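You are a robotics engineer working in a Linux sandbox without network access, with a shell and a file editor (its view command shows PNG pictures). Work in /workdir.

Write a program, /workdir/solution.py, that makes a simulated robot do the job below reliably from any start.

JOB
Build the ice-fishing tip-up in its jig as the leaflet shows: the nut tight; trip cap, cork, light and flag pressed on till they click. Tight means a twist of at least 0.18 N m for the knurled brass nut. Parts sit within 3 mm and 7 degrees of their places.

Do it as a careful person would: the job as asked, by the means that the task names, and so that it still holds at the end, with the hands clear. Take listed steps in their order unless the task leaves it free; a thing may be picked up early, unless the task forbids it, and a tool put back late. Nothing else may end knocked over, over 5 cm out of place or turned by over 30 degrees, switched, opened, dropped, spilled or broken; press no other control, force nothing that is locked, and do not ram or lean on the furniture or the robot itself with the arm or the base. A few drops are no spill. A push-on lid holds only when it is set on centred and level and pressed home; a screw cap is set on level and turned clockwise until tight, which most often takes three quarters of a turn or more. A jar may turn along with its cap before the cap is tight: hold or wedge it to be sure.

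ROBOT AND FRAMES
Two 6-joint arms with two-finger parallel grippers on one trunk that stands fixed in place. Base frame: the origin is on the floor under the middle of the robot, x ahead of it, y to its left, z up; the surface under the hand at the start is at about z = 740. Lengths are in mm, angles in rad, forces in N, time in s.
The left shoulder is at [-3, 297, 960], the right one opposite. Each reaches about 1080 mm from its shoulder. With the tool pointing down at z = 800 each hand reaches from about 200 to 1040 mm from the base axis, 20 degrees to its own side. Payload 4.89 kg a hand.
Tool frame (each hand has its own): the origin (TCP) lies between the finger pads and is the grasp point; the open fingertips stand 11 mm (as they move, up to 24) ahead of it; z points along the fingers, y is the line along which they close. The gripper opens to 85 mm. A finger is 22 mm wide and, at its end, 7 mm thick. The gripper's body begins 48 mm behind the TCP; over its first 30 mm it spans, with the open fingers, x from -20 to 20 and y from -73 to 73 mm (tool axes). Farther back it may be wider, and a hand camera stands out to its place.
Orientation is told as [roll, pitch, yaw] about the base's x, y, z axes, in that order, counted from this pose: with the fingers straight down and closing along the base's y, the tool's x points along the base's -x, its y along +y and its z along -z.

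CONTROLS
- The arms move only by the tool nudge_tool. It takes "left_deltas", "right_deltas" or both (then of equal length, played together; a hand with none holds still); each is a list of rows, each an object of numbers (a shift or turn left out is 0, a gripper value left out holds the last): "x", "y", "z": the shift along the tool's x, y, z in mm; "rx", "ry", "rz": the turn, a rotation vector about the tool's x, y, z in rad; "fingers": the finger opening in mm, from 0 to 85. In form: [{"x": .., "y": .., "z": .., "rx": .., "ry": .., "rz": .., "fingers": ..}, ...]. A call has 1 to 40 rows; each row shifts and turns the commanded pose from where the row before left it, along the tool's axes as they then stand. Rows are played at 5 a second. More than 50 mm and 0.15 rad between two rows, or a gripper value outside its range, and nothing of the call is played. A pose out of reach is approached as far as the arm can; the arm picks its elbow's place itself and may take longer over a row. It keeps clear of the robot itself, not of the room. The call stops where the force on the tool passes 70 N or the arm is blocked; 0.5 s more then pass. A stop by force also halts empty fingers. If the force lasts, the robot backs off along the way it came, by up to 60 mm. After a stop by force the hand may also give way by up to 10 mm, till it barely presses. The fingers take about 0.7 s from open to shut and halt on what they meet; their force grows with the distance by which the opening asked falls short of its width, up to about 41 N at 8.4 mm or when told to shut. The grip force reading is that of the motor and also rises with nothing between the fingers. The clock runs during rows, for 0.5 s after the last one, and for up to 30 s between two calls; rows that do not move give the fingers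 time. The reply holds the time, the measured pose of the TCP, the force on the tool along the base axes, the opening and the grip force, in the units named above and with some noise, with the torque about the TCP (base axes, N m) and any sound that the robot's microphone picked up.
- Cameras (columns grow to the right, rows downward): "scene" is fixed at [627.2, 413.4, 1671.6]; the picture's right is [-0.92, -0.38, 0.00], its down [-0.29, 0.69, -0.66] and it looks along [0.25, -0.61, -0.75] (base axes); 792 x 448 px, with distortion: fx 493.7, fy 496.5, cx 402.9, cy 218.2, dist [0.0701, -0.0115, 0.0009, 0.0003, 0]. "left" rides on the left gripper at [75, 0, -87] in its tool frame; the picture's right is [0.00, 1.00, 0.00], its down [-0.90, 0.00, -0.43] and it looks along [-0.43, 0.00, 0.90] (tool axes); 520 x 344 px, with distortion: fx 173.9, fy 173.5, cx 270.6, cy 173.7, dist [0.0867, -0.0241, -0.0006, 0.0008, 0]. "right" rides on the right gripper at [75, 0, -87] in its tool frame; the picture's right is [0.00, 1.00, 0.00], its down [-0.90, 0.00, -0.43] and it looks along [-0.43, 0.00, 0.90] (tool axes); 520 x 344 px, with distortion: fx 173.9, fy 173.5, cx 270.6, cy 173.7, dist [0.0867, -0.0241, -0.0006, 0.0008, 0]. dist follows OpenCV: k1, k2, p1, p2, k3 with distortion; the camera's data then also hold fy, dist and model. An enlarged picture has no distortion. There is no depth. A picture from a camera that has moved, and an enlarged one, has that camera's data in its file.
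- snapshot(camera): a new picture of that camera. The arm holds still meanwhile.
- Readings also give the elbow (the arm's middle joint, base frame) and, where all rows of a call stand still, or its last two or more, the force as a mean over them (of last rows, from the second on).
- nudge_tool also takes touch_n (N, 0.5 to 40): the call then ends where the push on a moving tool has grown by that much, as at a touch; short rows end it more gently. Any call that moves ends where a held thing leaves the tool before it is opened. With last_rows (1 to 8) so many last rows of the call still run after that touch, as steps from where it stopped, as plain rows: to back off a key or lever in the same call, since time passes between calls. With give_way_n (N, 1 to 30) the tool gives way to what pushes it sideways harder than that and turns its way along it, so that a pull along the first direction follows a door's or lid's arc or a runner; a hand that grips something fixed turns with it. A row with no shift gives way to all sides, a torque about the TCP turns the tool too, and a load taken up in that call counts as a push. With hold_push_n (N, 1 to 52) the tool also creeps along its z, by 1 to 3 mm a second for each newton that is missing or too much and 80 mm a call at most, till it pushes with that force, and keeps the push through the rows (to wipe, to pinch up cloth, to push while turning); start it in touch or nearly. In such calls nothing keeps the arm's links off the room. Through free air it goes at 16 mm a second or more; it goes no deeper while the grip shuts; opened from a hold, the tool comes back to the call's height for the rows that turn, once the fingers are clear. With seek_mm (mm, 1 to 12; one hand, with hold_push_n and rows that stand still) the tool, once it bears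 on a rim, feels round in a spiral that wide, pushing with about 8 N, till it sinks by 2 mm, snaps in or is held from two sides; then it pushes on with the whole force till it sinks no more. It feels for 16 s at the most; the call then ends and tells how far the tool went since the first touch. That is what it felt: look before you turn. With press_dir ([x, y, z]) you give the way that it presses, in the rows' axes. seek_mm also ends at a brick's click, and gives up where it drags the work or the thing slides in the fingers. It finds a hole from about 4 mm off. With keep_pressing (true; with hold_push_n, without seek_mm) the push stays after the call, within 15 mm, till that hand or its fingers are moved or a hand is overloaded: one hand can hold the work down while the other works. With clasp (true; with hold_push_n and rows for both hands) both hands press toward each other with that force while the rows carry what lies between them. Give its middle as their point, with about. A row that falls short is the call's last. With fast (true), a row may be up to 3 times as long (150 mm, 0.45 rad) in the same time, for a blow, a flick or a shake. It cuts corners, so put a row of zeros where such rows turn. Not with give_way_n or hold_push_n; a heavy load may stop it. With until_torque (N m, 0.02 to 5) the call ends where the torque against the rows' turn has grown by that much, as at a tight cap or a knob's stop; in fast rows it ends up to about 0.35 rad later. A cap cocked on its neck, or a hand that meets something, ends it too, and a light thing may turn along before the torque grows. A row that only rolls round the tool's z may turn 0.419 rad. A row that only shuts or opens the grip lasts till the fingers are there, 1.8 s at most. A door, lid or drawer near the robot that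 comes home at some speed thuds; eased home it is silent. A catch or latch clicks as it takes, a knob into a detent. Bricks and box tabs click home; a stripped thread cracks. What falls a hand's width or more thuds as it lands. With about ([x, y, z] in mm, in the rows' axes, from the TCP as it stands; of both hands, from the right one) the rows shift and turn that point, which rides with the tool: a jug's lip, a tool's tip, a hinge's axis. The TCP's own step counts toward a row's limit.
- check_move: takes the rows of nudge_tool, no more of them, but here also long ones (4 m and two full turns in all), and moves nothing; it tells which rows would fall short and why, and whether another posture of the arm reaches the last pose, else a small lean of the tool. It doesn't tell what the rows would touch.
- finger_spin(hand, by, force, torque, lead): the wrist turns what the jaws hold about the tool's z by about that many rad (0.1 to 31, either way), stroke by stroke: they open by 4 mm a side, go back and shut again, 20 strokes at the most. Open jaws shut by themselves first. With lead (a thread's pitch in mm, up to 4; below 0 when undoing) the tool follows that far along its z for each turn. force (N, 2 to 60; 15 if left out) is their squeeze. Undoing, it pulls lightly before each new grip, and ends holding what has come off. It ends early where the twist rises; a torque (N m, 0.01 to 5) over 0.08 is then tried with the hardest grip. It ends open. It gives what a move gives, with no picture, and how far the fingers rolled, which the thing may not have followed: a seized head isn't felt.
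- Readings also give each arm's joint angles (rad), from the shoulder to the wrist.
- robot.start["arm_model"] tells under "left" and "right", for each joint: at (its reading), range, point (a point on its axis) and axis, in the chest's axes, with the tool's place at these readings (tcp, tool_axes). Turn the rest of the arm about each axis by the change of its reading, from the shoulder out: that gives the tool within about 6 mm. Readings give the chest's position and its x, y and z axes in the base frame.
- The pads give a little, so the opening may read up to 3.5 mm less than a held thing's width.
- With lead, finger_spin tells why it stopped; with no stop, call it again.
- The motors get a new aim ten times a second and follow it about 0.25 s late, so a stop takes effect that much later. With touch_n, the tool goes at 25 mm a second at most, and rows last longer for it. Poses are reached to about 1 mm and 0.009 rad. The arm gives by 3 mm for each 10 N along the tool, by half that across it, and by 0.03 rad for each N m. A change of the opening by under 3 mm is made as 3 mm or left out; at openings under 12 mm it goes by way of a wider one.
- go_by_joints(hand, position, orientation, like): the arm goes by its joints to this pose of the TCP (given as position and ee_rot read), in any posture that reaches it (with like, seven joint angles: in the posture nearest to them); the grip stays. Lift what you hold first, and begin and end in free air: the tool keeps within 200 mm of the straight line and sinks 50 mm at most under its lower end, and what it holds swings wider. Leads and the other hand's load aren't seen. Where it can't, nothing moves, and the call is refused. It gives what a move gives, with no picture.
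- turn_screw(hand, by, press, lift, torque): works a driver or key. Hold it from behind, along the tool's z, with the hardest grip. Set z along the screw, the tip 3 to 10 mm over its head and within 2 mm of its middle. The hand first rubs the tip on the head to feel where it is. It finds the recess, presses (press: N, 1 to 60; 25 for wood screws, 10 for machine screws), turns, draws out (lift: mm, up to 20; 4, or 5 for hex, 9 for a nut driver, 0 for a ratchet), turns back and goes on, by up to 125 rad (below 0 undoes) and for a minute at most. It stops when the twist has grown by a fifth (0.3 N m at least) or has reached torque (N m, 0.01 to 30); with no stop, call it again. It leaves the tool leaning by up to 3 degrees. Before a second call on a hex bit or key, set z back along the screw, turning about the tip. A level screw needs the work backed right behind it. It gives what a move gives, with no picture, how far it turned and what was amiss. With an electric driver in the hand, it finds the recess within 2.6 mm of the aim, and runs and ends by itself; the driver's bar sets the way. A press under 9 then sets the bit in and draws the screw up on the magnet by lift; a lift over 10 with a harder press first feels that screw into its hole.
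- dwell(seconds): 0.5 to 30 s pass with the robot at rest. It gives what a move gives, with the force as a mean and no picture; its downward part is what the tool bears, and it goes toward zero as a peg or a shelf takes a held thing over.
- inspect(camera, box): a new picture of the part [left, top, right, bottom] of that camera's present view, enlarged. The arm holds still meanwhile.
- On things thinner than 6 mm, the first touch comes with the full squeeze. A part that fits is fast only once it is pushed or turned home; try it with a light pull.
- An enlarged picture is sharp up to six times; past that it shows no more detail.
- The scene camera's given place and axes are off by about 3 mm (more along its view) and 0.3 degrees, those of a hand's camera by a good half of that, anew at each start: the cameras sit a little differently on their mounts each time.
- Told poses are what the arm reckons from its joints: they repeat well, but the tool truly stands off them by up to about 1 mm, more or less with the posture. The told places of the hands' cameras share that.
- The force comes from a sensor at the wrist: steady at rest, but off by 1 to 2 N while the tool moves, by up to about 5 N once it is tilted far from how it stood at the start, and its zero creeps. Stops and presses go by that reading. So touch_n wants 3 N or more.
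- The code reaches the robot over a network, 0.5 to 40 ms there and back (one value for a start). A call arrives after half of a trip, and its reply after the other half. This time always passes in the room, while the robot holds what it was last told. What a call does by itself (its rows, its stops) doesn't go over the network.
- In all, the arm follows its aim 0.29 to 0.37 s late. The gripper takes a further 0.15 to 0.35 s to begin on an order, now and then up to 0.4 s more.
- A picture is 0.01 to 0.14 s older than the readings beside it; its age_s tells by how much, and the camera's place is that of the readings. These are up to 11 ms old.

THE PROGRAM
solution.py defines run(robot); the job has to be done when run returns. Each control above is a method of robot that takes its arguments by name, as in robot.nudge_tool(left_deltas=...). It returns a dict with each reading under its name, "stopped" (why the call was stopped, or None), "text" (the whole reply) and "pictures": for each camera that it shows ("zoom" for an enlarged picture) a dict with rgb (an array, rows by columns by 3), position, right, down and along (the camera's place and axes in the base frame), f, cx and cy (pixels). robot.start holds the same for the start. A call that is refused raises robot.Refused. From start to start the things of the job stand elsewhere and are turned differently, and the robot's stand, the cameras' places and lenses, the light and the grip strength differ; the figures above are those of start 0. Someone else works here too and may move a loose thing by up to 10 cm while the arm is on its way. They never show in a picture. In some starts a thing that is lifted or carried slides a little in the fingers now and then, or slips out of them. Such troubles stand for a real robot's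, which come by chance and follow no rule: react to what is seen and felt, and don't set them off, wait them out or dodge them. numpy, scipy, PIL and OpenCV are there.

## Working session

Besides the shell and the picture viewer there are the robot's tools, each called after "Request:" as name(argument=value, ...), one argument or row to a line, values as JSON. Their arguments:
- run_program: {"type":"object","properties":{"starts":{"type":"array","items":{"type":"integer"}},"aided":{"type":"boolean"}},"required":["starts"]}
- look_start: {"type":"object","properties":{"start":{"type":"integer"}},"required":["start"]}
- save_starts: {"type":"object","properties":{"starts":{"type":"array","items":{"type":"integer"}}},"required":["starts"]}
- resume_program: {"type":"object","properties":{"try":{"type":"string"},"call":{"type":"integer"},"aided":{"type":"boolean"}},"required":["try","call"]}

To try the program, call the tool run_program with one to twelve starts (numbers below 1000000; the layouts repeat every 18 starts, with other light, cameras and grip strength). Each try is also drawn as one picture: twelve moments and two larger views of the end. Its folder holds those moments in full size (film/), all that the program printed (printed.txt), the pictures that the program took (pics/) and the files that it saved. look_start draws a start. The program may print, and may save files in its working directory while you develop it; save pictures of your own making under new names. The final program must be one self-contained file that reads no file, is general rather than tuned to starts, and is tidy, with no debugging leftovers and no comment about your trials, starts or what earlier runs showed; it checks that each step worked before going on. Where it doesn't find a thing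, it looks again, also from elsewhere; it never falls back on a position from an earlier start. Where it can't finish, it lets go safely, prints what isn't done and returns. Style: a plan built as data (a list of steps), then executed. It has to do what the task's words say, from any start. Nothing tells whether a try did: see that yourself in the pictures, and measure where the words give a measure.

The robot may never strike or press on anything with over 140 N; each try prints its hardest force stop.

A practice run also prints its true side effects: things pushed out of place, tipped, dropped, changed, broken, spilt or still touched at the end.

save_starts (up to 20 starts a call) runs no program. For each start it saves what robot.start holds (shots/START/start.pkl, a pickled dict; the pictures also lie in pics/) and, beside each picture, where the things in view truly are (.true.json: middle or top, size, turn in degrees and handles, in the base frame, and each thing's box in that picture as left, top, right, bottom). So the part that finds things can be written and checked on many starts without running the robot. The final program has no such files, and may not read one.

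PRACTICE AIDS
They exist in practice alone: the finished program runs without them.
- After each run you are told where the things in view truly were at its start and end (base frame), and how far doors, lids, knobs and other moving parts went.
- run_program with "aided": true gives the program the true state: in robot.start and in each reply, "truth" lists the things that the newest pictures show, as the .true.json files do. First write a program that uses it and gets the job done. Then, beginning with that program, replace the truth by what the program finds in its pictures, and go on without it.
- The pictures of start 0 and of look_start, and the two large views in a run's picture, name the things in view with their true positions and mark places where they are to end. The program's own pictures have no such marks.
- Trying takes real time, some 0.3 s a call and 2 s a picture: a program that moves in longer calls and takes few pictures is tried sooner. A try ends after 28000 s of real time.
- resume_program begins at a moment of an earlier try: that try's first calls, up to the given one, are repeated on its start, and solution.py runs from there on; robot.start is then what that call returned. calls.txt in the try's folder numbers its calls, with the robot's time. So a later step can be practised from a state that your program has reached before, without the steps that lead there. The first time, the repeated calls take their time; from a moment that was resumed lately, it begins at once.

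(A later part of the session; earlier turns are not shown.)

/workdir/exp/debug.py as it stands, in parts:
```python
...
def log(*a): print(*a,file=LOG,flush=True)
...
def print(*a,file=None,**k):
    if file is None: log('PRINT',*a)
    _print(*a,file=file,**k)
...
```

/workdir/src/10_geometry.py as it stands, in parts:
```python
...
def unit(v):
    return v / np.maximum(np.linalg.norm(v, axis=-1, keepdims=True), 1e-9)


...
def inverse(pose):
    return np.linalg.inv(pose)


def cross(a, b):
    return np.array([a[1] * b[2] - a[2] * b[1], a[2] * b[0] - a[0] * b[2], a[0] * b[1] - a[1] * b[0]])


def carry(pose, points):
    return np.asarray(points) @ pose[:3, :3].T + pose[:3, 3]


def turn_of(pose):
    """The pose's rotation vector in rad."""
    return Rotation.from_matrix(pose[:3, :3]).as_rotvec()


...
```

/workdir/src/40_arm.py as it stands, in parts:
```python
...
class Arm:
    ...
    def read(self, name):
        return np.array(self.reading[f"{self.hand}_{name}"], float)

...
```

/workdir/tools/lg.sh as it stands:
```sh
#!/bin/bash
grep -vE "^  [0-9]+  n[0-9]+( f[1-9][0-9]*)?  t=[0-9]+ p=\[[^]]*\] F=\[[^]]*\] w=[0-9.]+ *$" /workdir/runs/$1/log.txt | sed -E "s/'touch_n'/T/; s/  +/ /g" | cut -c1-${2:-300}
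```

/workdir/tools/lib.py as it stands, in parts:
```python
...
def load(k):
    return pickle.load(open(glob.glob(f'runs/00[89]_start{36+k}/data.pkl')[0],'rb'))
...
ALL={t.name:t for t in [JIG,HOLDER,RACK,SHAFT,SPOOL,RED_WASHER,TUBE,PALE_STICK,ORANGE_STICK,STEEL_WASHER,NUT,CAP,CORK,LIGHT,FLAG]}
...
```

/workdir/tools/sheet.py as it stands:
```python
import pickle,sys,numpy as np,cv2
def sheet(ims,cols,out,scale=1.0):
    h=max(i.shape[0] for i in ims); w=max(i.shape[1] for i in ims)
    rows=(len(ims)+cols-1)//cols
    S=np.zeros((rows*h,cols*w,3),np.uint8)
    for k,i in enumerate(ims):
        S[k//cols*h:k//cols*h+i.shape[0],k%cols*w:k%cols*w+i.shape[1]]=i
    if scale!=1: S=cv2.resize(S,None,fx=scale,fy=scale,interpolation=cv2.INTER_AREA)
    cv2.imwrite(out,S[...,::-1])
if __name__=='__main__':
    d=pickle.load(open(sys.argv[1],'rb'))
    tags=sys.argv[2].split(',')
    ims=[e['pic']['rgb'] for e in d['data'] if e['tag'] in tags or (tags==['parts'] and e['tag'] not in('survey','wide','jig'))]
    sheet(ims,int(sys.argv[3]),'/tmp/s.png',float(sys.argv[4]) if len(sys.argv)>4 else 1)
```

View /workdir/pics/a.png

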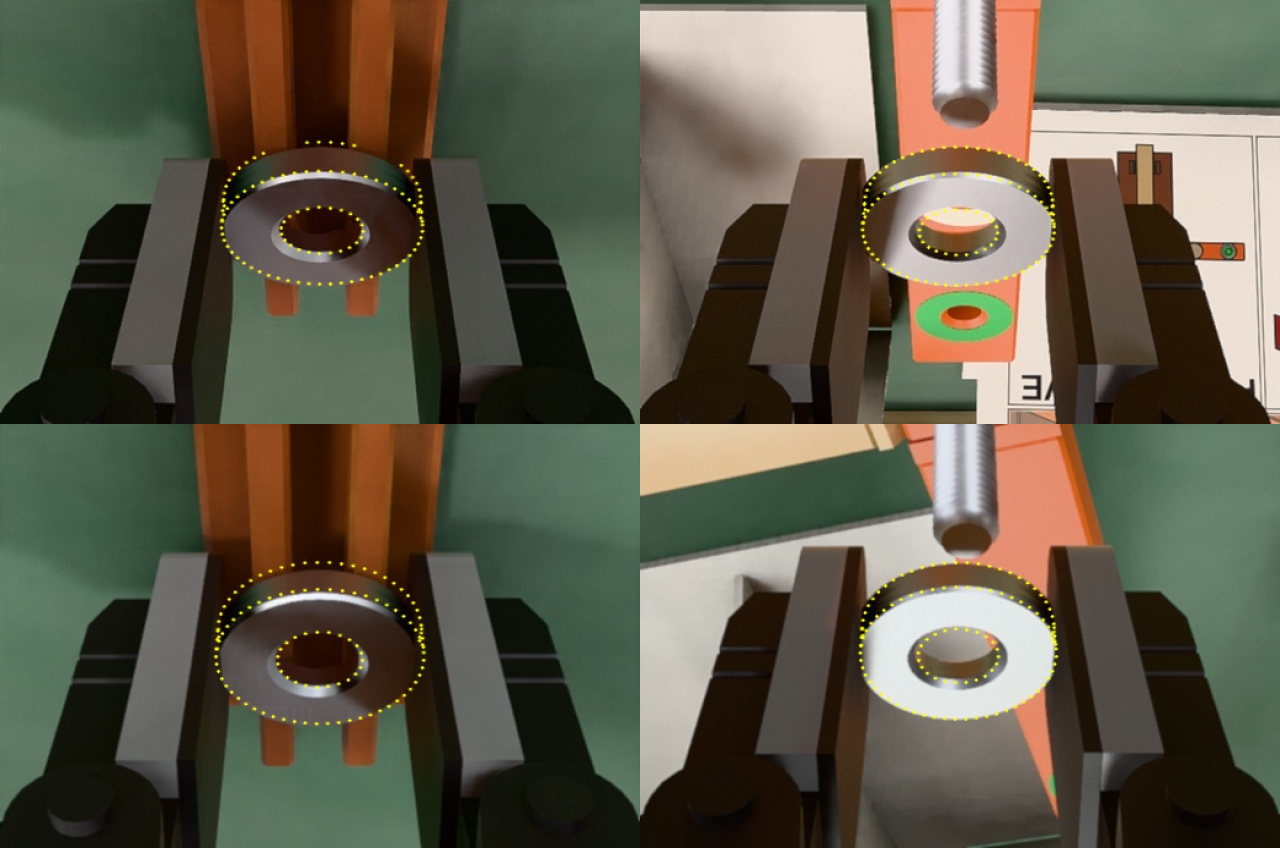

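```bash
cd /workdir; bash tools/lg.sh 018_start5 200 | awk '/^STEP 10/,0' | tail -n +20 | head -60; echo ------; bash tools/lg.sh 018_start14 200 | awk '/^STEP 10/,0' | head -50
```

```text
 367 n1 f0 t=940 p=[772.7, -535.1, 764.6] F=[0.3, -1.0, 0.5] w=17.6 
FIT 60 learn light moved [-0.1 0. -0.2] [-0.1 0. 0.1] edge 0.69/0.55 at [ 804.3 -503. 748.8] err [ 0.1 -0.5 -0.6] misread [ 0.2 0. -0.4] None
> enter [1015s]
FIT 61 slide light moved [ 0.7 -0. 1.7] [-0.1 -0.6 0. ] edge 0.76/0.63 at [ 995.8 -235.7 881.6] err [ 0.2 -0.5 -0.9] 
 373 n12 {T: 5.0} t=954 p=[979.0, -236.4, 909.8] F=[-0.2, -0.7, 1.1] w=17.2 
 lower [6] from [-0.2 -0. 17.8] lean [ 0.3 -0. 0.1] height 6.7
 374 n22 {T: 14.0} t=959 p=[979.4, -235.7, 893.0] F=[0.5, -0.1, 9.5] w=17.2 
 lower [-15.3 14. ] from [-0.4 -0.8 6.7] lean [ 0.4 -0. 0.1] height -10.0
 376 n5 {T: 10.0} t=964 p=[979.1, -236.0, 946.8] F=[-0.4, -0.4, 0.2] w=28.3 
FIT 62 seat light moved [-1.2 0.2 -4. ] [-0.1 -0.8 0. ] edge 0.76/0.57 at [ 995.1 -235.8 852.4] err [-0.1 -0.5 -2.1] askew False fastened False
> press_on_top [1044s]
 382 n1 f0 t=973 p=[946.8, -261.9, 959.2] F=[0.1, 0.1, 1.1] w=0.0 
 384 n10 {T: 5.0} t=979 p=[988.7, -237.0, 920.7] F=[-0.3, -0.6, 5.4] w=0.0 
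 385 n39 {T: 40} t=987 p=[991.3, -237.1, 903.9] F=[3.2, -1.2, 33.6] w=0.0 heard: snap
FIT 63 seat light moved [0. 0. 0.] [ 0. -0. 0.] edge 0.27/0.20 at [ 996. -235.9 856.4] err [-1.9 -0.6 8.9] NOT FOUND
FIT 64 hole stick moved [ 0.4 -0.2 -0. ] [-0. 0. 0.2] edge 0.36/0.19 at [ 891.4 -236.1 850.6] err [ 0.4 -1. -1.5] yaw -179.8/180.0 
> locate green strike light [1087s]
FIT 65 confirm light moved [0.5 0.7 0.2] [-0. 0. -0.] edge 0.00/0.00 at [ 995.6 -235.1 740.2] err [ -2.6 0.2 -107.3] 
> search [1101s]
> search [1120s]
> search [1140s]
PRINT Setback: the green strike light isn't found.
FIT 66 seat light moved [0. 0. 0.] [-0. 0. 0.] edge 0.29/0.21 at [ 996.4 -235.7 856.3] err [-1.5 -0.5 8.8] NOT FOUND
PRINT Setback: the hole for the green strike light isn't seen.
> look_again [1151s]
FIT 67 seat light moved [0. 0. 0.] [-0. 0. 0.] edge 0.30/0.20 at [ 996.4 -235.7 856.3] err [-1.5 -0.5 8.8] NOT FOUND
PRINT Setback: the hole for the green strike light isn't seen.
FIT 68 seat light moved [ 1.1 -0.3 -0.7] [0.3 0.2 0. ] edge 0.38/0.38 at [ 997.4 -236. 855.6] err [-0.4 -0.8 8.1] askew False fastened True
STEP 11 red signal flag call 489
FIT 69 hole stick moved [-0.2 0.5 -0. ] [ 0. -0. 0.9] edge 0.38/0.22 at [ 891.2 -235.6 850.6] err [ 0.2 -0.5 -1.6] yaw -178.9/180.0 
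> locate red signal flag [1191s]
FIT 70 confirm flag moved [-0.1 -0.5 0.2] [ 0.2 -0.4 0.3] edge 0.87/0.52 at [ 783.3 -600.6 751.5] err [ 0.2 -0.4 -0.6] 
> take red signal flag cost 3.4 w21 tilt 38/54 slide 0.0 goal [ 786.2 -237.5 856.9] [1199s]
FIT 71 hover flag moved [ 0.1 -0.1 -0.1] [ 0.1 -0.4 -0. ] edge 0.78/0.50 at [ 783.3 -600.7 751.4] err [ 0.3 -0.6 -0.6] 
 501 n11 {T: 7.0} t=1172 p=[784.1, -643.3, 767.2] F=[0.1, 1.4, -0.6] w=37.6 
 502 n1 f0 t=1174 p=[784.1, -643.4, 767.2] F=[-0.3, 0.8, -0.8] w=20.8 
FIT 72 learn flag moved [-0. 0.1 -0.1] [ 0.1 -0.1 -0.2] edge 0.88/0.76 at [ 782.8 -600.8 751.4] err [ 0. -1.6 -0.7] misread [ 0.3 0. -0.3] None
> enter [1207s]
FIT 73 slide flag moved [ 0.3 0.1 -0. ] [ 0. -0.2 -0. ] edge 0.94/0.92 at [ 785.1 -237.2 882.4] err [ 0.5 -1.7 0.2] 
 508 n12 {T: 5.0} t=1188 p=[789.5, -253.4, 904.7] F=[0.1, 1.0, -1.6] w=20.8 
 lower [6] from [ 0.4 0.2 17.6] lean [ 0. -0. 0.1] height 5.4
 509 n22 {T: 14.0} t=1193 p=[789.0, -253.5, 886.7] F=[-4.1, 2.1, 8.3] w=20.8 
 lower [-16.6 14. ] from [-0.2 0.5 5.4] lean [ 0. -0. 0.1] height -12.5
 511 n5 {T: 10.0} t=1198 p=[799.1, -301.2, 918.5] F=[0.0, 1.0, -2.1] w=31.5 
FIT 74 seat flag moved [-0.8 -1.1 1.5] [0.7 0.2 0.3] edge 0.91/0.70 at [ 785.3 -237.7 858.3] err [-0.3 -0.3 0.1] yaw -178.6/-179.0 askew False fastened False
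> press_on_top [1246s]
 517 n1 f0 t=1213 p=[753.9, -185.3, 1024.4] F=[-0.6, -1.0, 0.7] w=0.0 
 519 n10 {T: 5.0} t=1218 p=[787.3, -235.5, 1004.3] F=[-0.8, 0.2, 0.0] w=0.0 
 520 n39 {T: 40} t=1226 p=[785.2, -235.2, 990.7] F=[-3.0, 0.7, 9.6] w=0.0 heard: snap stopped in row 39: TOUCH
FIT 75 seat flag moved [-2.1 2.1 0.2] [ 0.7 0.1 -1.9] edge 0.91/0.71 at [ 784.1 -235.2 857.1] err [ 0.5 -0.1 -0.1] yaw 179.2/179.0 askew True fastened True
FIT 76 hole stick moved [-1.8 -0.2 -0.2] [ 0. -0.1 -0.9] edge 0.67/0.40 at [ 889.4 -235.8 850.4] err [ 0.4 -0.7 -0.7] yaw -179.8/-180.0 
> locate red signal flag [1292s]
FIT 77 confirm flag moved [ 0.1 -0. 0.2] [ 0. 0.1 -0.2] edge 0.94/0.59 at [ 784.1 -235.3 857.2] err [ 0.5 -0.2 0.1] 
> take red signal flag cost 0.9 w21 tilt 30/29 slide 0.0 goal [ 784.4 -236.1 856.5] [1298s]
FIT 78 hover flag moved [-0. -0. 0.] [0. 0. 0.1] edge 0.92/0.50 at [ 784. -235.3 857.3] err [ 0.5 -0.2 0.1] 
 538 n11 {T: 7.0} t=1261 p=[788.1, -238.2, 901.5] F=[0.0, 1.3, -1.0] w=37.2 
 541 n1 f0 t=1264 p=[788.4, -238.0, 901.8] F=[0.0, 1.2, -1.3] w=20.8 
FIT 79 learn flag moved [-0.1 -0.2 -0.1] [-0.2 -0.3 -0.1] edge 0.93/0.61 at [ 784.5 -235.2 857.4] err [ 0.8 -0.1 0.2] misread [ 0. -0. -0.1] None
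> enter [1313s]
FIT 80 slide flag moved [ 0.2 -0.2 1.5] [-0.1 -0. -0. ] edge 0.47/0.28 at [ 784.5 -235.4 888.2] err [-4.6 3.6 -2.4] 
------
STEP 10 green strike light call 444
FIT 65 hole stick moved [ 0.7 -0.3 -0.2] [-0. 0.1 -0.2] edge 0.82/0.70 at [ 891. -335.6 852.6] err [ 0. -0.6 1.5] yaw -179.8/-180.0 
> locate green strike light [1228s]
FIT 66 confirm light moved [-0.7 -0.5 2.6] [ 0. -0. 0.5] edge 0.82/0.71 at [ 936.3 -577.6 751.6] err [-0.4 -0.1 2.2] 
> take green strike light cost 1.9 w16 tilt 0/0 slide 0.0 goal [ 797.2 -493.1 749.3] [1239s]
FIT 67 hover light moved [ 0.2 0.2 -0.1] [-0. 0. 0.2] edge 0.62/0.48 at [ 936.6 -577.5 751.5] err [-0.2 0.1 2.1] 
 456 n11 {T: 7.0} t=1138 p=[962.2, -538.4, 767.0] F=[0.1, -1.1, 0.4] w=32.0 
 459 n1 f0 t=1141 p=[962.0, -537.2, 765.9] F=[0.1, -1.4, 0.3] w=16.1 
> set_down [1248s]
 462 n6 {T: 5.0} t=1151 p=[809.2, -538.7, 773.3] F=[0.8, -0.8, 0.2] w=16.1 
 lower [10] from [ 0.7 0.5 32.2] lean [-0.3 0.2 -0.1] height 9.4
 463 n16 {T: 3.5} t=1154 p=[809.4, -538.6, 765.8] F=[0.6, -1.0, 1.0] w=16.1 stopped in row 11: TOUCH
 lower [-6. 3.5] from [-0.2 0.4 9.4] lean [-0.3 0.2 -0.1] height 1.9
 465 n5 {T: 10.0} t=1158 p=[809.2, -538.6, 825.9] F=[0.4, -1.2, 0.1] w=26.5 
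> locate green strike light [1259s]
FIT 68 confirm light moved [ 0. -0.3 2.3] [0.1 0. 1.1] edge 0.79/0.70 at [ 796.7 -493.5 751.7] err [ 0.5 -0.1 2.2] 
> take green strike light cost 2.8 w18 tilt 53/39 slide 0.0 goal [ 996. -335.3 858.5] [1263s]
FIT 69 hover light moved [-0.1 -0.3 0. ] [-0. -0. -0.2] edge 0.67/0.43 at [ 796.8 -493.8 751.7] err [ 0.5 -0.3 2.3] 
 474 n11 {T: 7.0} t=1173 p=[809.6, -538.5, 764.0] F=[-0.8, -0.6, 0.3] w=33.5 
 476 n1 f0 t=1176 p=[809.8, -539.3, 764.5] F=[-1.3, -0.8, 1.4] w=17.7 
FIT 70 learn light moved [-0.2 -0.2 -0.1] [-0.1 0.1 0.1] edge 0.57/0.37 at [ 796.7 -494. 751.7] err [ 0.4 -0.6 2.2] misread [-1.7 -0. 1.6] None
> enter [1271s]
FIT 71 slide light moved [-0.5 -0. 0.7] [-0. -0.4 0. ] edge 0.77/0.61 at [ 999.5 -337.4 883.9] err [ 0.9 -0.1 1.3] 
 483 n12 {T: 5.0} t=1190 p=[984.2, -328.0, 911.7] F=[-0.1, -1.5, 2.0] w=17.7 
 lower [6] from [ 0.4 -0.2 17.7] lean [ 0. -0. -0.] height 6.0
 484 n22 {T: 14.0} t=1195 p=[983.9, -328.2, 894.8] F=[-0.3, -0.7, 11.8] w=17.7 
 lower [-16. 14.] from [ 0.5 -0.2 6. ] lean [-0. 0. -0.1] height -10.8
 486 n5 {T: 10.0} t=1200 p=[984.8, -328.7, 949.2] F=[-0.3, -2.3, 1.4] w=28.3 
FIT 72 seat light moved [ 0.1 -1.1 -2. ] [ 1.4 -0.1 -0. ] edge 0.84/0.76 at [ 996.2 -335.8 856.5] err [ 0.2 -0.4 2. ] askew False fastened False
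> press_on_top [1302s]
 492 n1 f0 t=1209 p=[977.9, -316.7, 975.2] F=[0.5, -1.9, 1.4] w=0.0 
 494 n10 {T: 5.0} t=1216 p=[992.6, -335.5, 923.5] F=[-0.5, -2.0, 4.3] w=0.0 
 495 n39 {T: 40} t=1224 p=[993.9, -337.2, 917.8] F=[0.3, -1.2, 11.5] w=0.0 stopped in row 39: TOUCH
PRINT Setback: there is no room to move the fingers.
PRINT Setback: there is no room to move the fingers.
> look_again [1335s]
spot red signal flag False q 0.00 at [ 795. -424. 753.] up [-0.2 1. -0. ] [-1.5 0.7 0.2] [1335s]
PRINT Setback: there is no room to move the fingers.
PRINT Setback: there is no room to move the fingers.
PRINT Setback: there is no room to move the fingers.
PRINT Setback: there is no room to move the fingers.
PRINT Giving up: the green strike light can't be put in place.
> withdraw [1335s]
 497 n5 {T: 5.0} t=1228 p=[990.5, -335.1, 959.3] F=[0.3, -1.2, 0.3] w=0.0 right hand out of reach, approached as far as the arm can: row 1 (row 1: joint 3 at its end (1 is at the shoulder); short by 1
PRINT The hand isn't clear: there is no room to move the fingers.
PRINT Not done: green strike light, red signal flag.
```

```bash
cd /workdir; cat > tools/slides.py <<'E'
import sys; sys.path.insert(0,'tools')
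from lib import *
import re
def vec(s): return np.array([float(x) for x in s.split()])
rows=[]
for d in sorted(glob.glob('runs/01[3-9]_start*')+glob.glob('runs/0[2-9]?_start*')):
    if not os.path.exists(d+'/log.txt'): continue
    L=open(d+'/log.txt').read().split('\n'); learn=None
    for l in L:
        m=re.match(r'FIT (\d+) (learn|slide) (\w+) .*err \[([^\]]*)\]',l)
        if not m: continue
        n=int(m[1]); f=f'{d}/fit{n:03d}.pkl'
        if not os.path.exists(f): continue
        F=pickle.load(open(f,'rb')); t=ALL[F['name']]; T=F['views'][0]['tool']; cam=F['views'][0]['camera']
        truth=carry(F['out'],t.shape.middle)-vec(m[4]); tl=carry(inverse(T),truth)
        if m[2]=='learn': learn=(t,tl,n,carry(inverse(T)@F['out'],t.shape.middle)); continue
        if learn is None or learn[0] is not t: continue
        est=carry(inverse(T)@F['out'],t.shape.middle)-carry(inverse(T)@F['pose'],t.shape.middle)
        a=np.degrees(turn_of(F['out']@inverse(F['pose'])))@T[:3,:3]
        sight=unit(tl-carry(inverse(T),cam[:3,3])); side=cross(Y,sight)
        true=tl-learn[1]
        rows.append((d[5:],learn[2],n,t.name,true,est,a,sight,side,-T[2,:3]))
pickle.dump(rows,open('exp/slides.pkl','wb'))
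print(len(rows))
for r in rows:
    d,n0,n,name,true,est,a,sight,side,g=r
    if np.linalg.norm(true*(1,0,1))>1.6 or abs(est@sight)>2.2 or abs(est@side)>1 or abs(a[1])>1.5:
        print(f"{d:12s}{n:3d} {name.split()[-1]+name[:2]:9s} true {true.round(1)} est {est.round(1)} rot {a[1]:.1f} sight t{true@sight:.1f} e{est@sight:.1f} side t{true@side:.1f} e{est@side:.1f} g {g.round(2)}")
E
python tools/slides.py
```

```text
261
014_start0    7 shaftsp   true [-0.7  0.6  2.3] est [-0.1  0.2  1.9] rot 0.2 sight t2.4 e1.8 side t0.4 e0.7 g [ 0.   -0.01  1.  ]
014_start0   32 stickor   true [ 0.  -1.5  3.7] est [ 1.8 -0.   2.5] rot -3.2 sight t3.3 e1.5 side t1.6 e2.7 g [ 0.13 -0.    0.99]
014_start1    7 shaftsp   true [ 0.2 -0.1 -0.4] est [-1.6 -0.   3. ] rot 1.0 sight t-0.4 e3.4 side t-0.0 e-0.1 g [-0.01 -0.    1.  ]
014_start1   45 nutkn     true [ 0.6 -0.8  0.2] est [-0.2 -0.   0.1] rot 1.7 sight t-0.2 e0.2 side t0.5 e-0.1 g [ 0.   -0.01  1.  ]
014_start12  11 shaftsp   true [ 0.1 -0.4  0.1] est [-1.3 -0.1  2.3] rot 0.8 sight t0.0 e2.6 side t0.1 e-0.1 g [-0.01 -0.    1.  ]
014_start12  68 lightgr   true [1.  0.  1.7] est [ 0.7 -0.1  1.6] rot -0.1 sight t0.9 e0.9 side t1.8 e1.5 g [ 0.51 -0.01  0.86]
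014_start7    6 shaftsp   true [ 0.4 -0.4 -0.3] est [-1.3  0.1  2.9] rot 1.3 sight t-0.5 e3.1 side t0.3 e-0.3 g [0.26 0.   0.97]
014_start7   14 spoolli   true [2.  0.5 0.1] est [-0.1 -0.   0.1] rot 0.1 sight t-1.1 e0.1 side t1.6 e0.0 g [-0.5  -0.    0.86]
014_start7   34 stickor   true [-1.8  0.9  0.7] est [ 1.6 -0.1 -0.4] rot -0.9 sight t1.4 e-1.0 side t-1.3 e1.2 g [ 0. -0.  1.]
015_start0   14 washerre  true [-0.   0.1 -3.5] est [-0.5  0.1 -2.9] rot -0.5 sight t-2.7 e-2.0 side t-2.2 e-2.2 g [-0.5   0.    0.87]
015_start0   52 corkho    true [ 3.7  0.8 -3.4] est [ 2.4 -0.  -2.2] rot -0.0 sight t-4.9 e-3.2 side t1.1 e0.7 g [-0.65  0.01  0.76]
015_start14   7 shaftsp   true [-0.4  0.3 -0.3] est [-1.3  0.1  2.6] rot 1.0 sight t-0.1 e2.9 side t-0.5 e-0.2 g [ 0.12 -0.    0.99]
015_start14  34 stickor   true [ 0.7 -1.2  4.1] est [-0.2  0.   3.3] rot 2.3 sight t2.5 e2.5 side t3.3 e2.1 g [-0. -0.  1.]
015_start14  59 corkho    true [ 1.5 -1.2  0.9] est [-0.5 -0.1  0.6] rot -0.1 sight t0.1 e0.7 side t1.7 e-0.1 g [ 0.66 -0.    0.75]
015_start2   21 tubebl    true [0.1 0.5 0.3] est [-0.3 -0.   0.2] rot 1.6 sight t0.2 e0.3 side t0.2 e-0.2 g [0.38 0.   0.93]
015_start2   48 capbl     true [-0.9  0.4  1.4] est [-1.  -0.1  2.3] rot 0.8 sight t1.6 e2.4 side t0.1 e0.6 g [-0.   -0.01  1.  ]
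015_start3   36 stickor   true [ 0.7 -0.2  0. ] est [ 0.1 -0.2  2.3] rot 1.0 sight t-0.5 e1.5 side t0.5 e1.7 g [0.01 0.   1.  ]
015_start3   46 nutkn     true [-0.8  0.5 -0.3] est [-0.4 -0.1  0.5] rot 1.7 sight t0.2 e0.6 side t-0.8 e-0.1 g [-0. -0.  1.]
015_start4   86 flagre    true [ 0.   0.9 -0. ] est [ 0.1  0.1 -0.2] rot -1.9 sight t0.1 e-0.2 side t-0.0 e-0.1 g [ 0.81 -0.01  0.59]
015_start6   61 stickor   true [-0.6  1.1  1.6] est [-0.2 -0.1  0.1] rot 0.7 sight t1.6 e0.2 side t0.7 e-0.1 g [0.   0.01 1.  ]
015_start6   66 washerst  true [ 0.7  1.  -4. ] est [-1.3 -0.1 -0.9] rot -1.0 sight t-3.6 e0.0 side t-1.7 e-1.6 g [ 0.38 -0.01  0.92]
015_start7    6 shaftsp   true [-0.7 -0.7 -0.1] est [-0.9 -0.1  2.2] rot 0.7 sight t0.2 e2.4 side t-0.7 e-0.1 g [ 0.26 -0.    0.97]
015_start7   56 corkho    true [-1.4  0.2 -1.9] est [ 0.2  0.  -0.1] rot 0.4 sight t-0.7 e-0.2 side t-2.3 e0.1 g [-0.74 -0.    0.67]
015_start7   64 lightgr   true [ 2.8  1.1 -0.3] est [-0.2 -0.   0.2] rot -0.7 sight t-1.8 e0.2 side t2.1 e-0.1 g [ 0.61 -0.    0.79]
015_start7   72 flagre    true [-1.8 -0.7  1. ] est [-0.2 -0.   0.4] rot 0.0 sight t1.9 e0.4 side t-1.1 e-0.0 g [-0.73  0.    0.68]
018_start0   14 washerre  true [ 0.3 -0.9 -1.7] est [-0.3  0.  -2.3] rot -0.5 sight t-1.6 e-1.6 side t-0.8 e-1.7 g [-0.5  -0.    0.87]
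018_start0   47 nutkn     true [ 0.8 -0.5  4.9] est [0.2 0.  4.9] rot 2.3 sight t3.6 e3.9 side t3.4 e2.9 g [ 0. -0.  1.]
018_start0   52 capbl     true [0.2 0.3 0. ] est [-1.9  0.2  2.2] rot 3.7 sight t-0.0 e2.9 side t0.1 e-0.3 g [ 0.26 -0.    0.96]
018_start11   4 shaftsp   true [-0.1 -0.1 -0.1] est [-0.8 -0.   3.2] rot 0.4 sight t-0.1 e3.3 side t-0.1 e0.5 g [0.12 0.01 0.99]
018_start11  36 washerst  true [ 0.6 -0.6 -3.4] est [-1.1 -0.2 -0.8] rot -1.2 sight t-3.1 e-0.0 side t-1.5 e-1.4 g [0.26 0.   0.97]
018_start11  37 washerst  true [ 0.6 -0.4 -3. ] est [-0.4 -0.1  0.6] rot -0.7 sight t-2.8 e0.7 side t-1.3 e0.0 g [0.24 0.   0.97]
018_start13   6 shaftsp   true [-0.4 -0.3  0. ] est [-1.3 -0.1  2.3] rot 0.9 sight t0.2 e2.7 side t-0.3 e-0.2 g [-0.01  0.    1.  ]
018_start13  26 stickpa   true [0.3 0.4 3.5] est [-0.  -0.1  3.5] rot -1.1 sight t3.0 e3.2 side t1.8 e1.5 g [ 0.01 -0.    1.  ]
018_start13  41 nutkn     true [-0.9  0.   0. ] est [-0.7 -0.1  0.6] rot 1.5 sight t0.5 e0.9 side t-0.7 e-0.2 g [-0. -0.  1.]
018_start13  52 corkho    true [-1.4 -0.7 -1.4] est [-1.8  0.  -1.4] rot 1.3 sight t-0.5 e-0.2 side t-1.9 e-2.3 g [ 0.83 -0.    0.55]
018_start14   6 shaftsp   true [-0.1  0.4 -0.8] est [-0.7  0.   2.7] rot 0.5 sight t-0.7 e2.8 side t-0.4 e0.4 g [ 0.13 -0.    0.99]
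018_start14  20 washerre  true [ 0.5  0.5 -3. ] est [-1.4 -0.  -2.5] rot -0.7 sight t-2.6 e-1.1 side t-1.4 e-2.7 g [-0.5   0.    0.86]
018_start14  37 stickor   true [ 0.5 -0.4  0. ] est [ 0.1 -0.1  1.6] rot 1.0 sight t-0.4 e1.1 side t0.4 e1.2 g [ 0. -0.  1.]
018_start14  42 washerst  true [-0.9 -0.3  0.3] est [-3.5 -0.   4.8] rot -1.9 sight t0.7 e5.9 side t-0.6 e-0.2 g [ 0.27 -0.    0.96]
018_start14  62 corkho    true [ 2.  -1.4  0.8] est [-0.7 -0.1  0.9] rot 0.2 sight t-0.3 e1.1 side t2.1 e-0.1 g [ 0.55 -0.    0.83]
018_start15  54 corkho    true [ 0.2  0.3 -0.4] est [-1.3 -0.1 -0.5] rot -0.8 sight t-0.5 e0.2 side t-0.0 e-1.4 g [ 0.75 -0.02  0.66]
018_start15  70 flagre    true [ 7.4  0.8 12.3] est [-1.2  0.4 -0.9] rot -1.2 sight t8.2 e-0.4 side t11.4 e-1.4 g [-0.74  0.01  0.68]
018_start15  71 flagre    true [ 7.5  0.2 12.3] est [-1.1  0.1  0.1] rot 0.8 sight t8.3 e0.5 side t11.6 e-0.9 g [-0.75  0.01  0.66]
018_start16  13 spoolli   true [ 0.1 -1.6  4.4] est [ 0.4 -0.   4.7] rot -1.9 sight t3.4 e3.4 side t2.8 e3.2 g [-0.51  0.    0.86]
018_start16  23 tubebl    true [ 1.1 -0.  -0.9] est [ 2.1 -0.1 -3. ] rot 1.7 sight t-1.3 e-3.7 side t0.4 e0.1 g [ 0.5  -0.    0.87]
018_start16  51 capbl     true [-1.  -0.6  0.9] est [-0.8  0.   1.4] rot 1.6 sight t1.3 e1.6 side t-0.2 e0.3 g [-0.01 -0.    1.  ]
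018_start16  59 corkho    true [ 3.4 -0.2 -1.2] est [ 1.3 -0.2 -1.2] rot -0.1 sight t-3.0 e-1.8 side t2.0 e0.3 g [-0.73 -0.01  0.68]
018_start5   24 stickpa   true [ 1.6 -0.8  0.5] est [-0.7 -0.1  1.4] rot 0.5 sight t-0.2 e1.6 side t1.7 e-0.0 g [-0.01  0.    1.  ]
018_start5   34 washerst  true [ 0.9 -0.2 -0.3] est [-2.9 -0.1  4.8] rot -2.6 sight t-0.8 e5.6 side t0.6 e0.2 g [ 0.37 -0.    0.93]
018_start5   61 lightgr   true [-0.1  0.9  0.5] est [ 0.7 -0.   1.7] rot -0.6 sight t0.5 e1.1 side t0.2 e1.5 g [0.51 0.01 0.86]
018_start5   73 flagre    true [-2.1  0.2  0.7] est [ 0.3  0.1 -0. ] rot -0.2 sight t2.0 e-0.2 side t-0.8 e0.2 g [ 0.8  -0.01  0.6 ]
018_start5   80 flagre    true [-4.2 -0.1 -4. ] est [ 0.2 -0.2  1.5] rot -0.0 sight t-1.1 e1.2 side t-5.7 e1.0 g [-0.48 -0.    0.87]
018_start5   81 flagre    true [-1.9 -1.3 -1.4] est [-1.   0.2 -0.3] rot -0.6 sight t-0.0 e0.2 side t-2.3 e-1.0 g [-0.5   0.02  0.86]
018_start5   82 flagre    true [ 0.8 -1.7  2.2] est [-0.  0.  0.] rot -0.0 sight t1.8 e0.0 side t1.8 e-0.0 g [-0.52  0.03  0.86]
018_start8    6 shaftsp   true [1.1 0.4 2. ] est [-0.2 -0.3  2.3] rot 0.9 sight t1.3 e2.2 side t1.9 e0.8 g [ 0. -0.  1.]
018_start8   31 stickor   true [-1.6  1.2  0.1] est [-0.1 -0.1 -0.1] rot 0.3 sight t1.3 e-0.0 side t-1.0 e-0.2 g [-0.13 -0.    0.99]
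018_start8   52 corkho    true [ 1.   0.9 -2.1] est [ 0.  -0.1 -1.4] rot -1.4 sight t-2.3 e-1.2 side t-0.3 e-0.7 g [ 0.55 -0.01  0.84]
018_start8   59 lightgr   true [0.9 0.7 2.9] est [1.4 0.  2.3] rot -0.8 sight t1.9 e1.1 side t2.4 e2.4 g [ 0.51 -0.01  0.86]
```

```bash
cd /workdir; for r in 018_start8 018_start9 018_start11 018_start13 018_start15 018_start16 018_start17 018_start0; do echo $r; bash tools/lg.sh $r 200 | awk '/^STEP 8/,0' | grep -E "^STEP|touch_n|T: (14|22|32|40)|lower \[-|seat" | grep -v "lower \[-6. 3.5" | sed -E 's/p=\[[^]]*\]//; s/from .*lean [^]]*\]//; s/stopped in row//; s/at \[.*err/err/' | cut -c1-110 | tr '\n' '|' | sed 's/STEP/\n  /g' | sed -E 's/ +/ /g; s/call [0-9]+//g; s/FIT [0-9]+ seat [a-z]+//g; s/edge [^|]*//g; s/[0-9]+ n[0-9]+ //g; s/t=[0-9]+//g'; echo; done
```

```text
018_start8

 8 black trip cap | {T: 14.0}  F=[0.0, -0.5, -1.0] w=15.6 heard: snap 12: TOUCH| lower [-21.2 14. ] height -1.6| moved [-0.4 0.2 -0.7] [-0.2 0.1 -1. ] |
 9 hook cork | {T: 14.0}  F=[2.1, -0.8, 2.3] w=20.0 19: TOUCH| lower [-15.6 14. ] height -0.7| {T: 22.0}  F=[1.4, -0.2, 2.2] w=22.0 20: TOUCH| lower [-30.7 22. ] height -2.9| {T: 32.0}  F=[1.3, 0.0, 3.5] w=22.0 25: TOUCH| lower [-42.9 32. ] height -2.9| moved [ 0.5 -0.1 0.7] [-0.1 0.1 -0. ] | {T: 40}  F=[1.4, 0.5, 3.5] w=0.0 heard: snap 30: TOUCH| moved [ 0.8 0. -0.4] [-0.3 0.1 -0. ] |
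 10 green strike light | {T: 14.0}  F=[1.9, -0.2, 1.2] w=17.2 heard: snap 18: TOUCH| lower [-15. 14.] height 0.3| moved [ 0.6 0.2 -0.6] [-0.4 0.1 -0. ] |
 11 red signal flag | {T: 14.0}  F=[-5.7, -2.4, 2.3] w=20.8 11: TOUCH| lower [-15.2 14. ] height 2.6| {T: 22.0}  F=[-10.2, -2.6, 4.9] w=20.8 heard: snap 14: TOUCH| lower [-27.4 22. ] height -1.2| moved [-1.8 -0.1 0.6] [-0.6 -0.3 1.4] |
018_start9

 8 black trip cap | {T: 14.0}  F=[-0.1, 1.5, 0.8] w=15.7 heard: snap 11: TOUCH| lower [-20.7 14. ] height -0.7| moved [-0.2 0.4 -0.8] [-0.2 -0.3 -0.3] |
 9 hook cork | {T: 14.0}  F=[1.4, 1.0, 3.6] w=20.4 heard: snap 16: TOUCH| lower [-15.3 14. ] height -0.0| moved [-0.1 0.3 -0.9] [-0.2 0. 0. ] |
 10 green strike light | {T: 14.0}  F=[1.0, 0.2, 5.1] w=17.6 heard: snap 19: TOUCH| lower [-15.4 14. ] height -0.5| moved [ 0.1 0. -0.5] [-0.5 0.1 0. ] |
 11 red signal flag | {T: 14.0}  F=[-2.3, -0.9, 4.0] w=20.7 heard: snap 14: TOUCH| lower [-15. 14.] height 1.0| moved [-0.2 -0.1 -1. ] [-0.6 -0.1 2.9] |
018_start11

 8 black trip cap | {T: 14.0}  F=[-0.2, 0.2, 0.3] w=15.6 heard: snap 11: TOUCH| lower [-20.9 14. ] height -1.5| moved [-0.6 0.3 -0.9] [-0.2 -0.2 0.3] |
 9 hook cork | {T: 14.0}  F=[-0.3, 0.8, 2.4] w=20.4 22: TOUCH| lower [-15.5 14. ] height -6.5| moved [ 0.1 -0.3 0.5] [ 0.1 0.1 -0. ] | {T: 40}  F=[-0.5, 0.9, 4.7] w=0.0 heard: snap 29: TOUCH| moved [ 0.5 0.2 -0.9] [ 0.2 0.2 -0. ] |
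 10 green strike light | {T: 14.0}  F=[-0.1, 0.5, 3.4] w=17.7 heard: snap 19: TOUCH| lower [-13.1 14. ] height -0.4| moved [ 0.1 -0.1 -0.8] [ 0.1 0.3 -0. ] |
 11 red signal flag | {T: 14.0}  F=[0.4, -1.4, 2.0] w=20.7 12: TOUCH| lower [-16.2 14. ] height 1.7| {T: 22.0}  F=[-2.8, -2.2, 3.8] w=20.7 heard: snap 15: TOUCH| lower [-28.3 22. ] height -3.0| moved [-0.7 -0.5 0.3] [ 0.2 -0.1 0.2] |
018_start13

 8 black trip cap | {T: 14.0}  F=[-2.8, -3.1, 0.7] w=15.6 heard: snap 10: TOUCH| lower [-20.8 14. ] height -0.2| moved [ 0.1 0.3 -0.6] [-0. 0.6 -0.3] |
 9 hook cork | {T: 14.0}  F=[-1.8, 1.5, 3.4] w=20.4 16: TOUCH| lower [-15.3 14. ] height 0.9| {T: 22.0}  F=[-1.5, 1.8, 5.0] w=20.4 16: TOUCH| lower [-29.1 22. ] height 0.6| {T: 32.0}  F=[-1.1, 2.1, 5.3] w=20.4 19: TOUCH| lower [-39.4 32. ] height 0.6| moved [0.3 0.2 1.4] [-0.1 0. -0. ] | {T: 40}  F=[-1.7, 0.0, 3.2] w=0.0 heard: snap 30: TOUCH| moved [ 0. 0.1 -0.1] [-0. -0.1 0. ] |
 10 green strike light | {T: 14.0}  F=[-1.7, 0.1, 2.9] w=17.6 heard: snap 19: TOUCH| lower [-13.2 14. ] height -0.5| moved [ 0. -0. -0.1] [-0. 0.2 -0. ] |
 11 red signal flag | {T: 14.0}  F=[-1.6, -0.4, 0.8] w=20.8 heard: snap 14: TOUCH| lower [-15.3 14. ] height -0.2| moved [-0.6 0.1 1. ] [-0.5 0. -0.2] |
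018_start15

 8 black trip cap | {T: 14.0}  F=[-3.4, 0.1, 1.7] w=16.1 heard: snap 9: TOUCH| lower [-20.6 14. ] height -0.0| moved [-0.1 0.1 -1.3] [-0.1 0.2 -1. ] |
 9 hook cork | {T: 14.0}  F=[-0.3, 1.2, 1.5] w=20.4 heard: snap 15: TOUCH| lower [-16.4 14. ] height 1.1| moved [-0.2 0.3 -0.4] [-0.4 -0. -0. ] |
 10 green strike light | {T: 14.0}  F=[0.9, 0.6, 3.1] w=17.5 heard: snap 18: TOUCH| lower [-14.7 14. ] height 0.2| moved [-0.2 -0.2 0.2] [-0.1 0.2 -0. ] |
 11 red signal flag | {T: 14.0}  F=[-0.6, 1.6, 0.0] w=20.9 8: TOUCH| lower [-17.4 14. ] height 4.2| {T: 22.0}  F=[-2.7, 0.4, 1.9] w=20.9 12: TOUCH| lower [-25.8 22. ] height 3.4| {T: 32.0}  F=[-4.4, -0.3, 4.4] w=20.9 17: TOUCH| lower [-36.6 32. ] height 1.9| moved [-2.2 3.2 0.1] [-0.7 -0.5 -8.5] | {T: 14.0}  F=[-3.3, 0.1, 1.1] w=20.9 heard: snap 13: TOUCH| lower [-16.3 14. ] height 0.2| moved [-0.7 0.8 0.8] [-0.8 -0.3 0.2] |
018_start16

 8 black trip cap | {T: 14.0}  F=[1.4, 0.6, 0.8] w=15.6 heard: snap 9: TOUCH| lower [-20.4 14. ] height -0.2| moved [-0.3 -0.3 -0.3] [ 0.1 -0.2 2.4] |
 9 hook cork | {T: 14.0}  F=[0.7, 0.1, 3.9] w=20.4 16: TOUCH| lower [-15.8 14. ] height 0.4| {T: 22.0}  F=[0.4, 1.2, 5.7] w=20.4 heard: snap 19: TOUCH| lower [-29.6 22. ] height -4.3| moved [ 1. -0.3 -0.2] [0.6 0.3 0. ] |
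 10 green strike light | {T: 14.0}  F=[1.9, 0.4, 2.8] w=17.6 heard: snap 22: TOUCH| lower [-12.5 14. ] height -0.2| moved [ 0.3 -0.6 -0. ] [ 0.6 0.2 -0. ] |
 11 red signal flag | {T: 14.0}  F=[-0.8, 0.3, 4.2] w=20.8 9: TOUCH| lower [-15.6 14. ] height 4.8| {T: 22.0}  F=[-2.9, -0.3, 5.4] w=20.8 heard: snap 12: TOUCH| lower [-25.2 22. ] height 3.6| moved [-1. -0.7 0.8] [1.5 0.2 0.8] |
018_start17

 8 black trip cap | {T: 14.0}  F=[-1.0, -0.6, 0.2] w=15.7 heard: snap 10: TOUCH| lower [-20.8 14. ] height -0.1| moved [-0.4 0.4 -0.6] [-0.3 0.1 -1. ] |
 9 hook cork | {T: 14.0}  F=[0.9, -0.9, 3.0] w=20.5 heard: snap 17: TOUCH| lower [-14.6 14. ] height 0.9| moved [-0.5 -0.9 -0.3] [ 0.2 -0.2 0. ] |
 10 green strike light | {T: 14.0}  F=[1.6, 0.5, 2.9] w=17.6 heard: snap 22: TOUCH| lower [-11.7 14. ] height -0.5| moved [ 0.8 -0.6 -0.7] [ 0.1 -0.3 0. ] |
 11 red signal flag | {T: 14.0}  F=[-0.2, 1.7, 3.0] w=20.8 heard: snap 13: TOUCH| lower [-16.3 14. ] height 0.4| moved [-0.4 -2. -1.2] [ 1. -0.3 2.2] |
018_start0

 8 black trip cap | {T: 14.0}  F=[0.0, -0.2, 2.2] w=15.6 heard: snap 13: TOUCH| lower [-21.6 14. ] height -1.4| moved [-0.6 0.1 -0.2] [-0.2 -0.2 0.1] |
 9 hook cork | {T: 14.0}  F=[-1.3, 0.6, 1.0] w=20.4 heard: snap 14: TOUCH| lower [-15.2 14. ] height 0.4| moved [ 0.2 0.1 -0.5] [-0.2 -0.3 -0. ] |
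 10 green strike light | {T: 14.0}  F=[0.7, -0.3, 4.1] w=17.3 heard: snap 18: TOUCH| lower [-15.3 14. ] height 0.5| moved [ 0.1 0.4 -0.2] [-0.3 0.3 -0. ] |
 11 red signal flag | {T: 14.0}  F=[-1.5, -0.1, 2.2] w=20.9 11: TOUCH| lower [-16.5 14. ] height 2.1| {T: 22.0}  F=[-5.0, 1.1, 5.0] w=20.9 heard: snap 13: TOUCH| lower [-27.9 22. ] height 0.9| moved [-0.9 0.9 -1.1] [-1.1 -0.2 -0.3] |
```

```bash
cd /workdir; bash tools/lg.sh 018_start15 210 | awk '/^STEP 11/,0' | head -42; echo; bash tools/lg.sh 018_start11 200 | awk '/^STEP 6/,/^STEP 7/' | tail -n +8;
```

```text
STEP 11 red signal flag call 409
FIT 64 hole stick moved [-0. -1.2 0.1] [-0. 0.1 -0. ] edge 0.90/0.73 at [ 890.7 -234.7 850.4] err [-0.3 0.1 -0.8] yaw 179.7/180.0 
> locate red signal flag [1094s]
FIT 65 confirm flag moved [-0.2 -0.3 -0.3] [-0.1 -0.4 -0.3] edge 0.78/0.59 at [ 968.2 -558.7 751.4] err [-1. -0.7 -0.8] 
> take red signal flag cost 2.9 w12 tilt 6/5 slide 0.0 goal [ 824.9 -594.7 752.8] [1103s]
FIT 66 hover flag moved [ 0.2 0.1 -0.1] [ 0.1 -1. 0.1] edge 0.38/0.21 at [ 968.2 -558.7 751.2] err [-0.8 -0.6 -0.9] 
 421 n11 {T: 7.0} t=1039 p=[946.7, -676.1, 765.2] F=[-0.4, 0.5, 1.6] w=27.6 
 426 n1 f0 t=1044 p=[946.9, -677.0, 766.3] F=[-0.6, 0.7, 0.6] w=12.0 
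> set_down [1115s]
 429 n6 {T: 5.0} t=1052 p=[741.4, -509.0, 778.4] F=[-0.5, 0.2, 0.2] w=12.0 
 lower [10] from [ 0.8 -0.1 32. ] lean [0.1 0.2 0.2] height 9.9
 430 n16 {T: 3.5} t=1056 p=[741.4, -508.6, 766.4] F=[-1.0, 0.5, 1.5] w=12.0 stopped in row 15: TOUCH
 lower [-6. 3.5] from [0.7 0.1 9.9] lean [0.1 0.2 0.3] height -2.1
 432 n5 {T: 10.0} t=1060 p=[741.0, -508.2, 827.0] F=[-1.3, 0.6, -0.3] w=22.3 
> locate red signal flag [1125s]
FIT 67 confirm flag moved [-0.2 -0.7 -0.2] [-0.3 0.4 -0.1] edge 0.82/0.63 at [ 824.7 -595.6 752.4] err [-1.1 0.7 0. ] 
> take red signal flag cost 2.8 w21 tilt 45/48 slide 0.0 goal [ 785.7 -234.4 856.8] [1130s]
FIT 68 hover flag moved [ 0.2 0.1 -0.8] [-0.2 0.2 0. ] edge 0.47/0.45 at [ 824.9 -595.5 751.5] err [-0.9 0.7 -0.8] 
 441 n11 {T: 7.0} t=1077 p=[794.3, -563.5, 765.9] F=[-1.8, 1.4, 0.5] w=37.7 
 446 n1 f0 t=1081 p=[794.0, -563.3, 764.8] F=[-1.3, 1.3, 0.9] w=20.9 
FIT 69 learn flag moved [-0.2 -0.5 -0.2] [ 0.1 0.2 -0.4] edge 0.88/0.69 at [ 825.1 -595.2 751.4] err [-0.8 0.9 0.4] misread [-0.1 -0. 0.1] None
> enter [1140s]
FIT 70 slide flag moved [-1.2 0.4 -0.9] [ 0.1 -1.2 0.1] edge 0.41/0.22 at [ 786.8 -236.3 882.9] err [ 2.2 -15.8 3.7] 
 453 n13 {T: 5.0} t=1093 p=[787.7, -247.7, 913.5] F=[0.3, 1.3, -0.8] w=20.9 stopped in row 11: TOUCH
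 lower [6] from [-0.4 0. 18.2] lean [-0.2 0.2 -0.2] height 12.8
FIT 71 slide flag moved [-1.1 0.1 0.1] [0.1 0.8 0. ] edge 0.44/0.33 at [ 785.1 -234.1 880.5] err [ 3. -16.5 2.4] 
 457 n12 {T: 5.0} t=1098 p=[787.7, -247.0, 913.4] F=[0.2, 1.1, -0.7] w=20.9 stopped in row 11: TOUCH
 lower [6] from [ 0.5 0.3 18. ] lean [ 0. 0.3 -0.1] height 11.6
> feel [1156s]
 458 n2 {'hold_push_n': 8, 'press_dir': [-0.74, 0.0, 0.67], 'seek_mm': 4} t=1109 p=[786.7, -242.8, 906.3] F=[-1.1, 0.7, -1.0] w=20.9 the right tool went since the first touch: [-1.0, 4.1, -6.7] stopped in row 2
 459 n22 {T: 14.0} t=1111 p=[786.5, -242.9, 905.9] F=[-0.6, 1.6, 0.0] w=20.9 stopped in row 8: TOUCH
 lower [-17.4 14. ] from [-1.8 4.9 4.6] lean [ 0.4 0.8 -0.3] height 4.2
 460 n30 {T: 22.0} t=1114 p=[786.8, -242.4, 905.0] F=[-2.7, 0.4, 1.9] w=20.9 stopped in row 12: TOUCH
 lower [-25.8 22. ] from [-1.9 4.9 4.2] lean [ 0.5 0.7 -0.2] height 3.4
 461 n40 {T: 32.0} t=1118 p=[786.5, -242.4, 903.4] F=[-4.4, -0.3, 4.4] w=20.9 stopped in row 17: TOUCH
 lower [-36.6 32. ] from [-2. 5.6 3.4] lean [ 0.7 1.2 -0.2] height 1.9
 463 n6 {T: 10.0} t=1122 p=[794.8, -285.3, 943.1] F=[0.0, 0.9, -1.6] w=31.7 
FIT 72 seat flag moved [-2.2 3.2 0.1] [-0.7 -0.5 -8.5] edge 0.92/0.57 at [ 783.9 -234.9 857.1] err [-0.2 -0. -0.3] yaw 171.2/171.0 askew True fastened False
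FIT 73 hole stick moved [-1. -0.1 -0.3] [-0. -0.2 0.1] edge 0.81/0.62 at [ 889.7 -234.8 850.1] err [-0.3 0. -1. ] yaw 179.9/-180.0 
> locate red signal flag [1215s]
FIT 74 confirm flag moved [-0.1 -0.2 0.2] [-0.1 -0.1 -0. ] edge 0.91/0.54 at [ 783.8 -235.3 857.3] err [-0.3 -0.3 -0.1] 
> take red signal flag cost 1.0 w21 tilt 30/31 slide 0.0 goal [ 784.7 -234.6 856.2] [1223s]

FIT 35 learn washer moved [-0.3 -0.2 -0.2] [ 0. -0. -0.] edge 0.86/0.82 at [872.1 -34.4 753.9] err [ 1. 0.6 -0.2] misread [-0.2 -0. -0.2] None
> enter [648s]
FIT 36 slide washer moved [-1.1 -0.2 -0.8] [ 0. -1.2 -0. ] edge 0.79/0.60 at [ 891.8 -336.5 918.1] err [ 2.8 -1.4 -2. ] 
 230 n13 {T: 5.0} t=485 p=[887.6, -334.5, 919.4] F=[-0.2, -0.1, 0.9] w=21.8 stopped in row 13: TOUCH
 lower [25] from [-0.3 0.4 37.3] lean [0. 0.2 0.1] height 29.7
FIT 37 slide washer moved [-0.4 -0.1 0.6] [-0. -0.7 0. ] edge 0.85/0.72 at [ 891.1 -335.8 913.9] err [ 3.1 -1.8 -2.2] 
 236 n12 {T: 5.0} t=492 p=[887.2, -334.1, 919.6] F=[-0.6, 0.2, 0.3] w=21.8 stopped in row 12: TOUCH
 lower [25] from [ 0.4 -0.5 36.7] lean [ 0.1 -0.2 0.1] height 29.4
 237 n6 {T: 8.0} t=493 p=[888.0, -334.4, 915.6] F=[-0.8, 0.0, -0.5] w=21.8 stopped in row 5: TOUCH
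 lower [12. 8. 3.] from [-0.2 0.2 29.4] lean [ 0.1 -0.2 0.1] height 25.4
> wiggle [667s]
 238 n40 {'hold_push_n': 5.0, 'press_dir': [0.23, -0.0, 0.97], 'until_torque': 0.4} t=502 p=[888.2, -334.7, 906.3] F=[1.4, -0.6, 2.5] w=21.8 
 239 n2 {T: 8.0} t=503 p=[888.3, -334.8, 902.6] F=[1.6, -0.8, 2.7] w=21.8 
 lower [12. 8. 3.] from [ 0.9 -0.4 16.1] lean [ 0.1 -0.3 -0.2] height 12.4
 241 n5 {T: 10.0} t=507 p=[887.3, -334.4, 960.4] F=[-0.6, 0.0, -1.1] w=32.3 
FIT 38 seat washer moved [ 0.7 0. -1.4] [0. 0.1 0. ] edge 0.91/0.82 at [ 891. -335.7 871. ] err [ 1. -0.6 -0.1] askew False fastened False
STEP 7 knurled brass nut call 246
```

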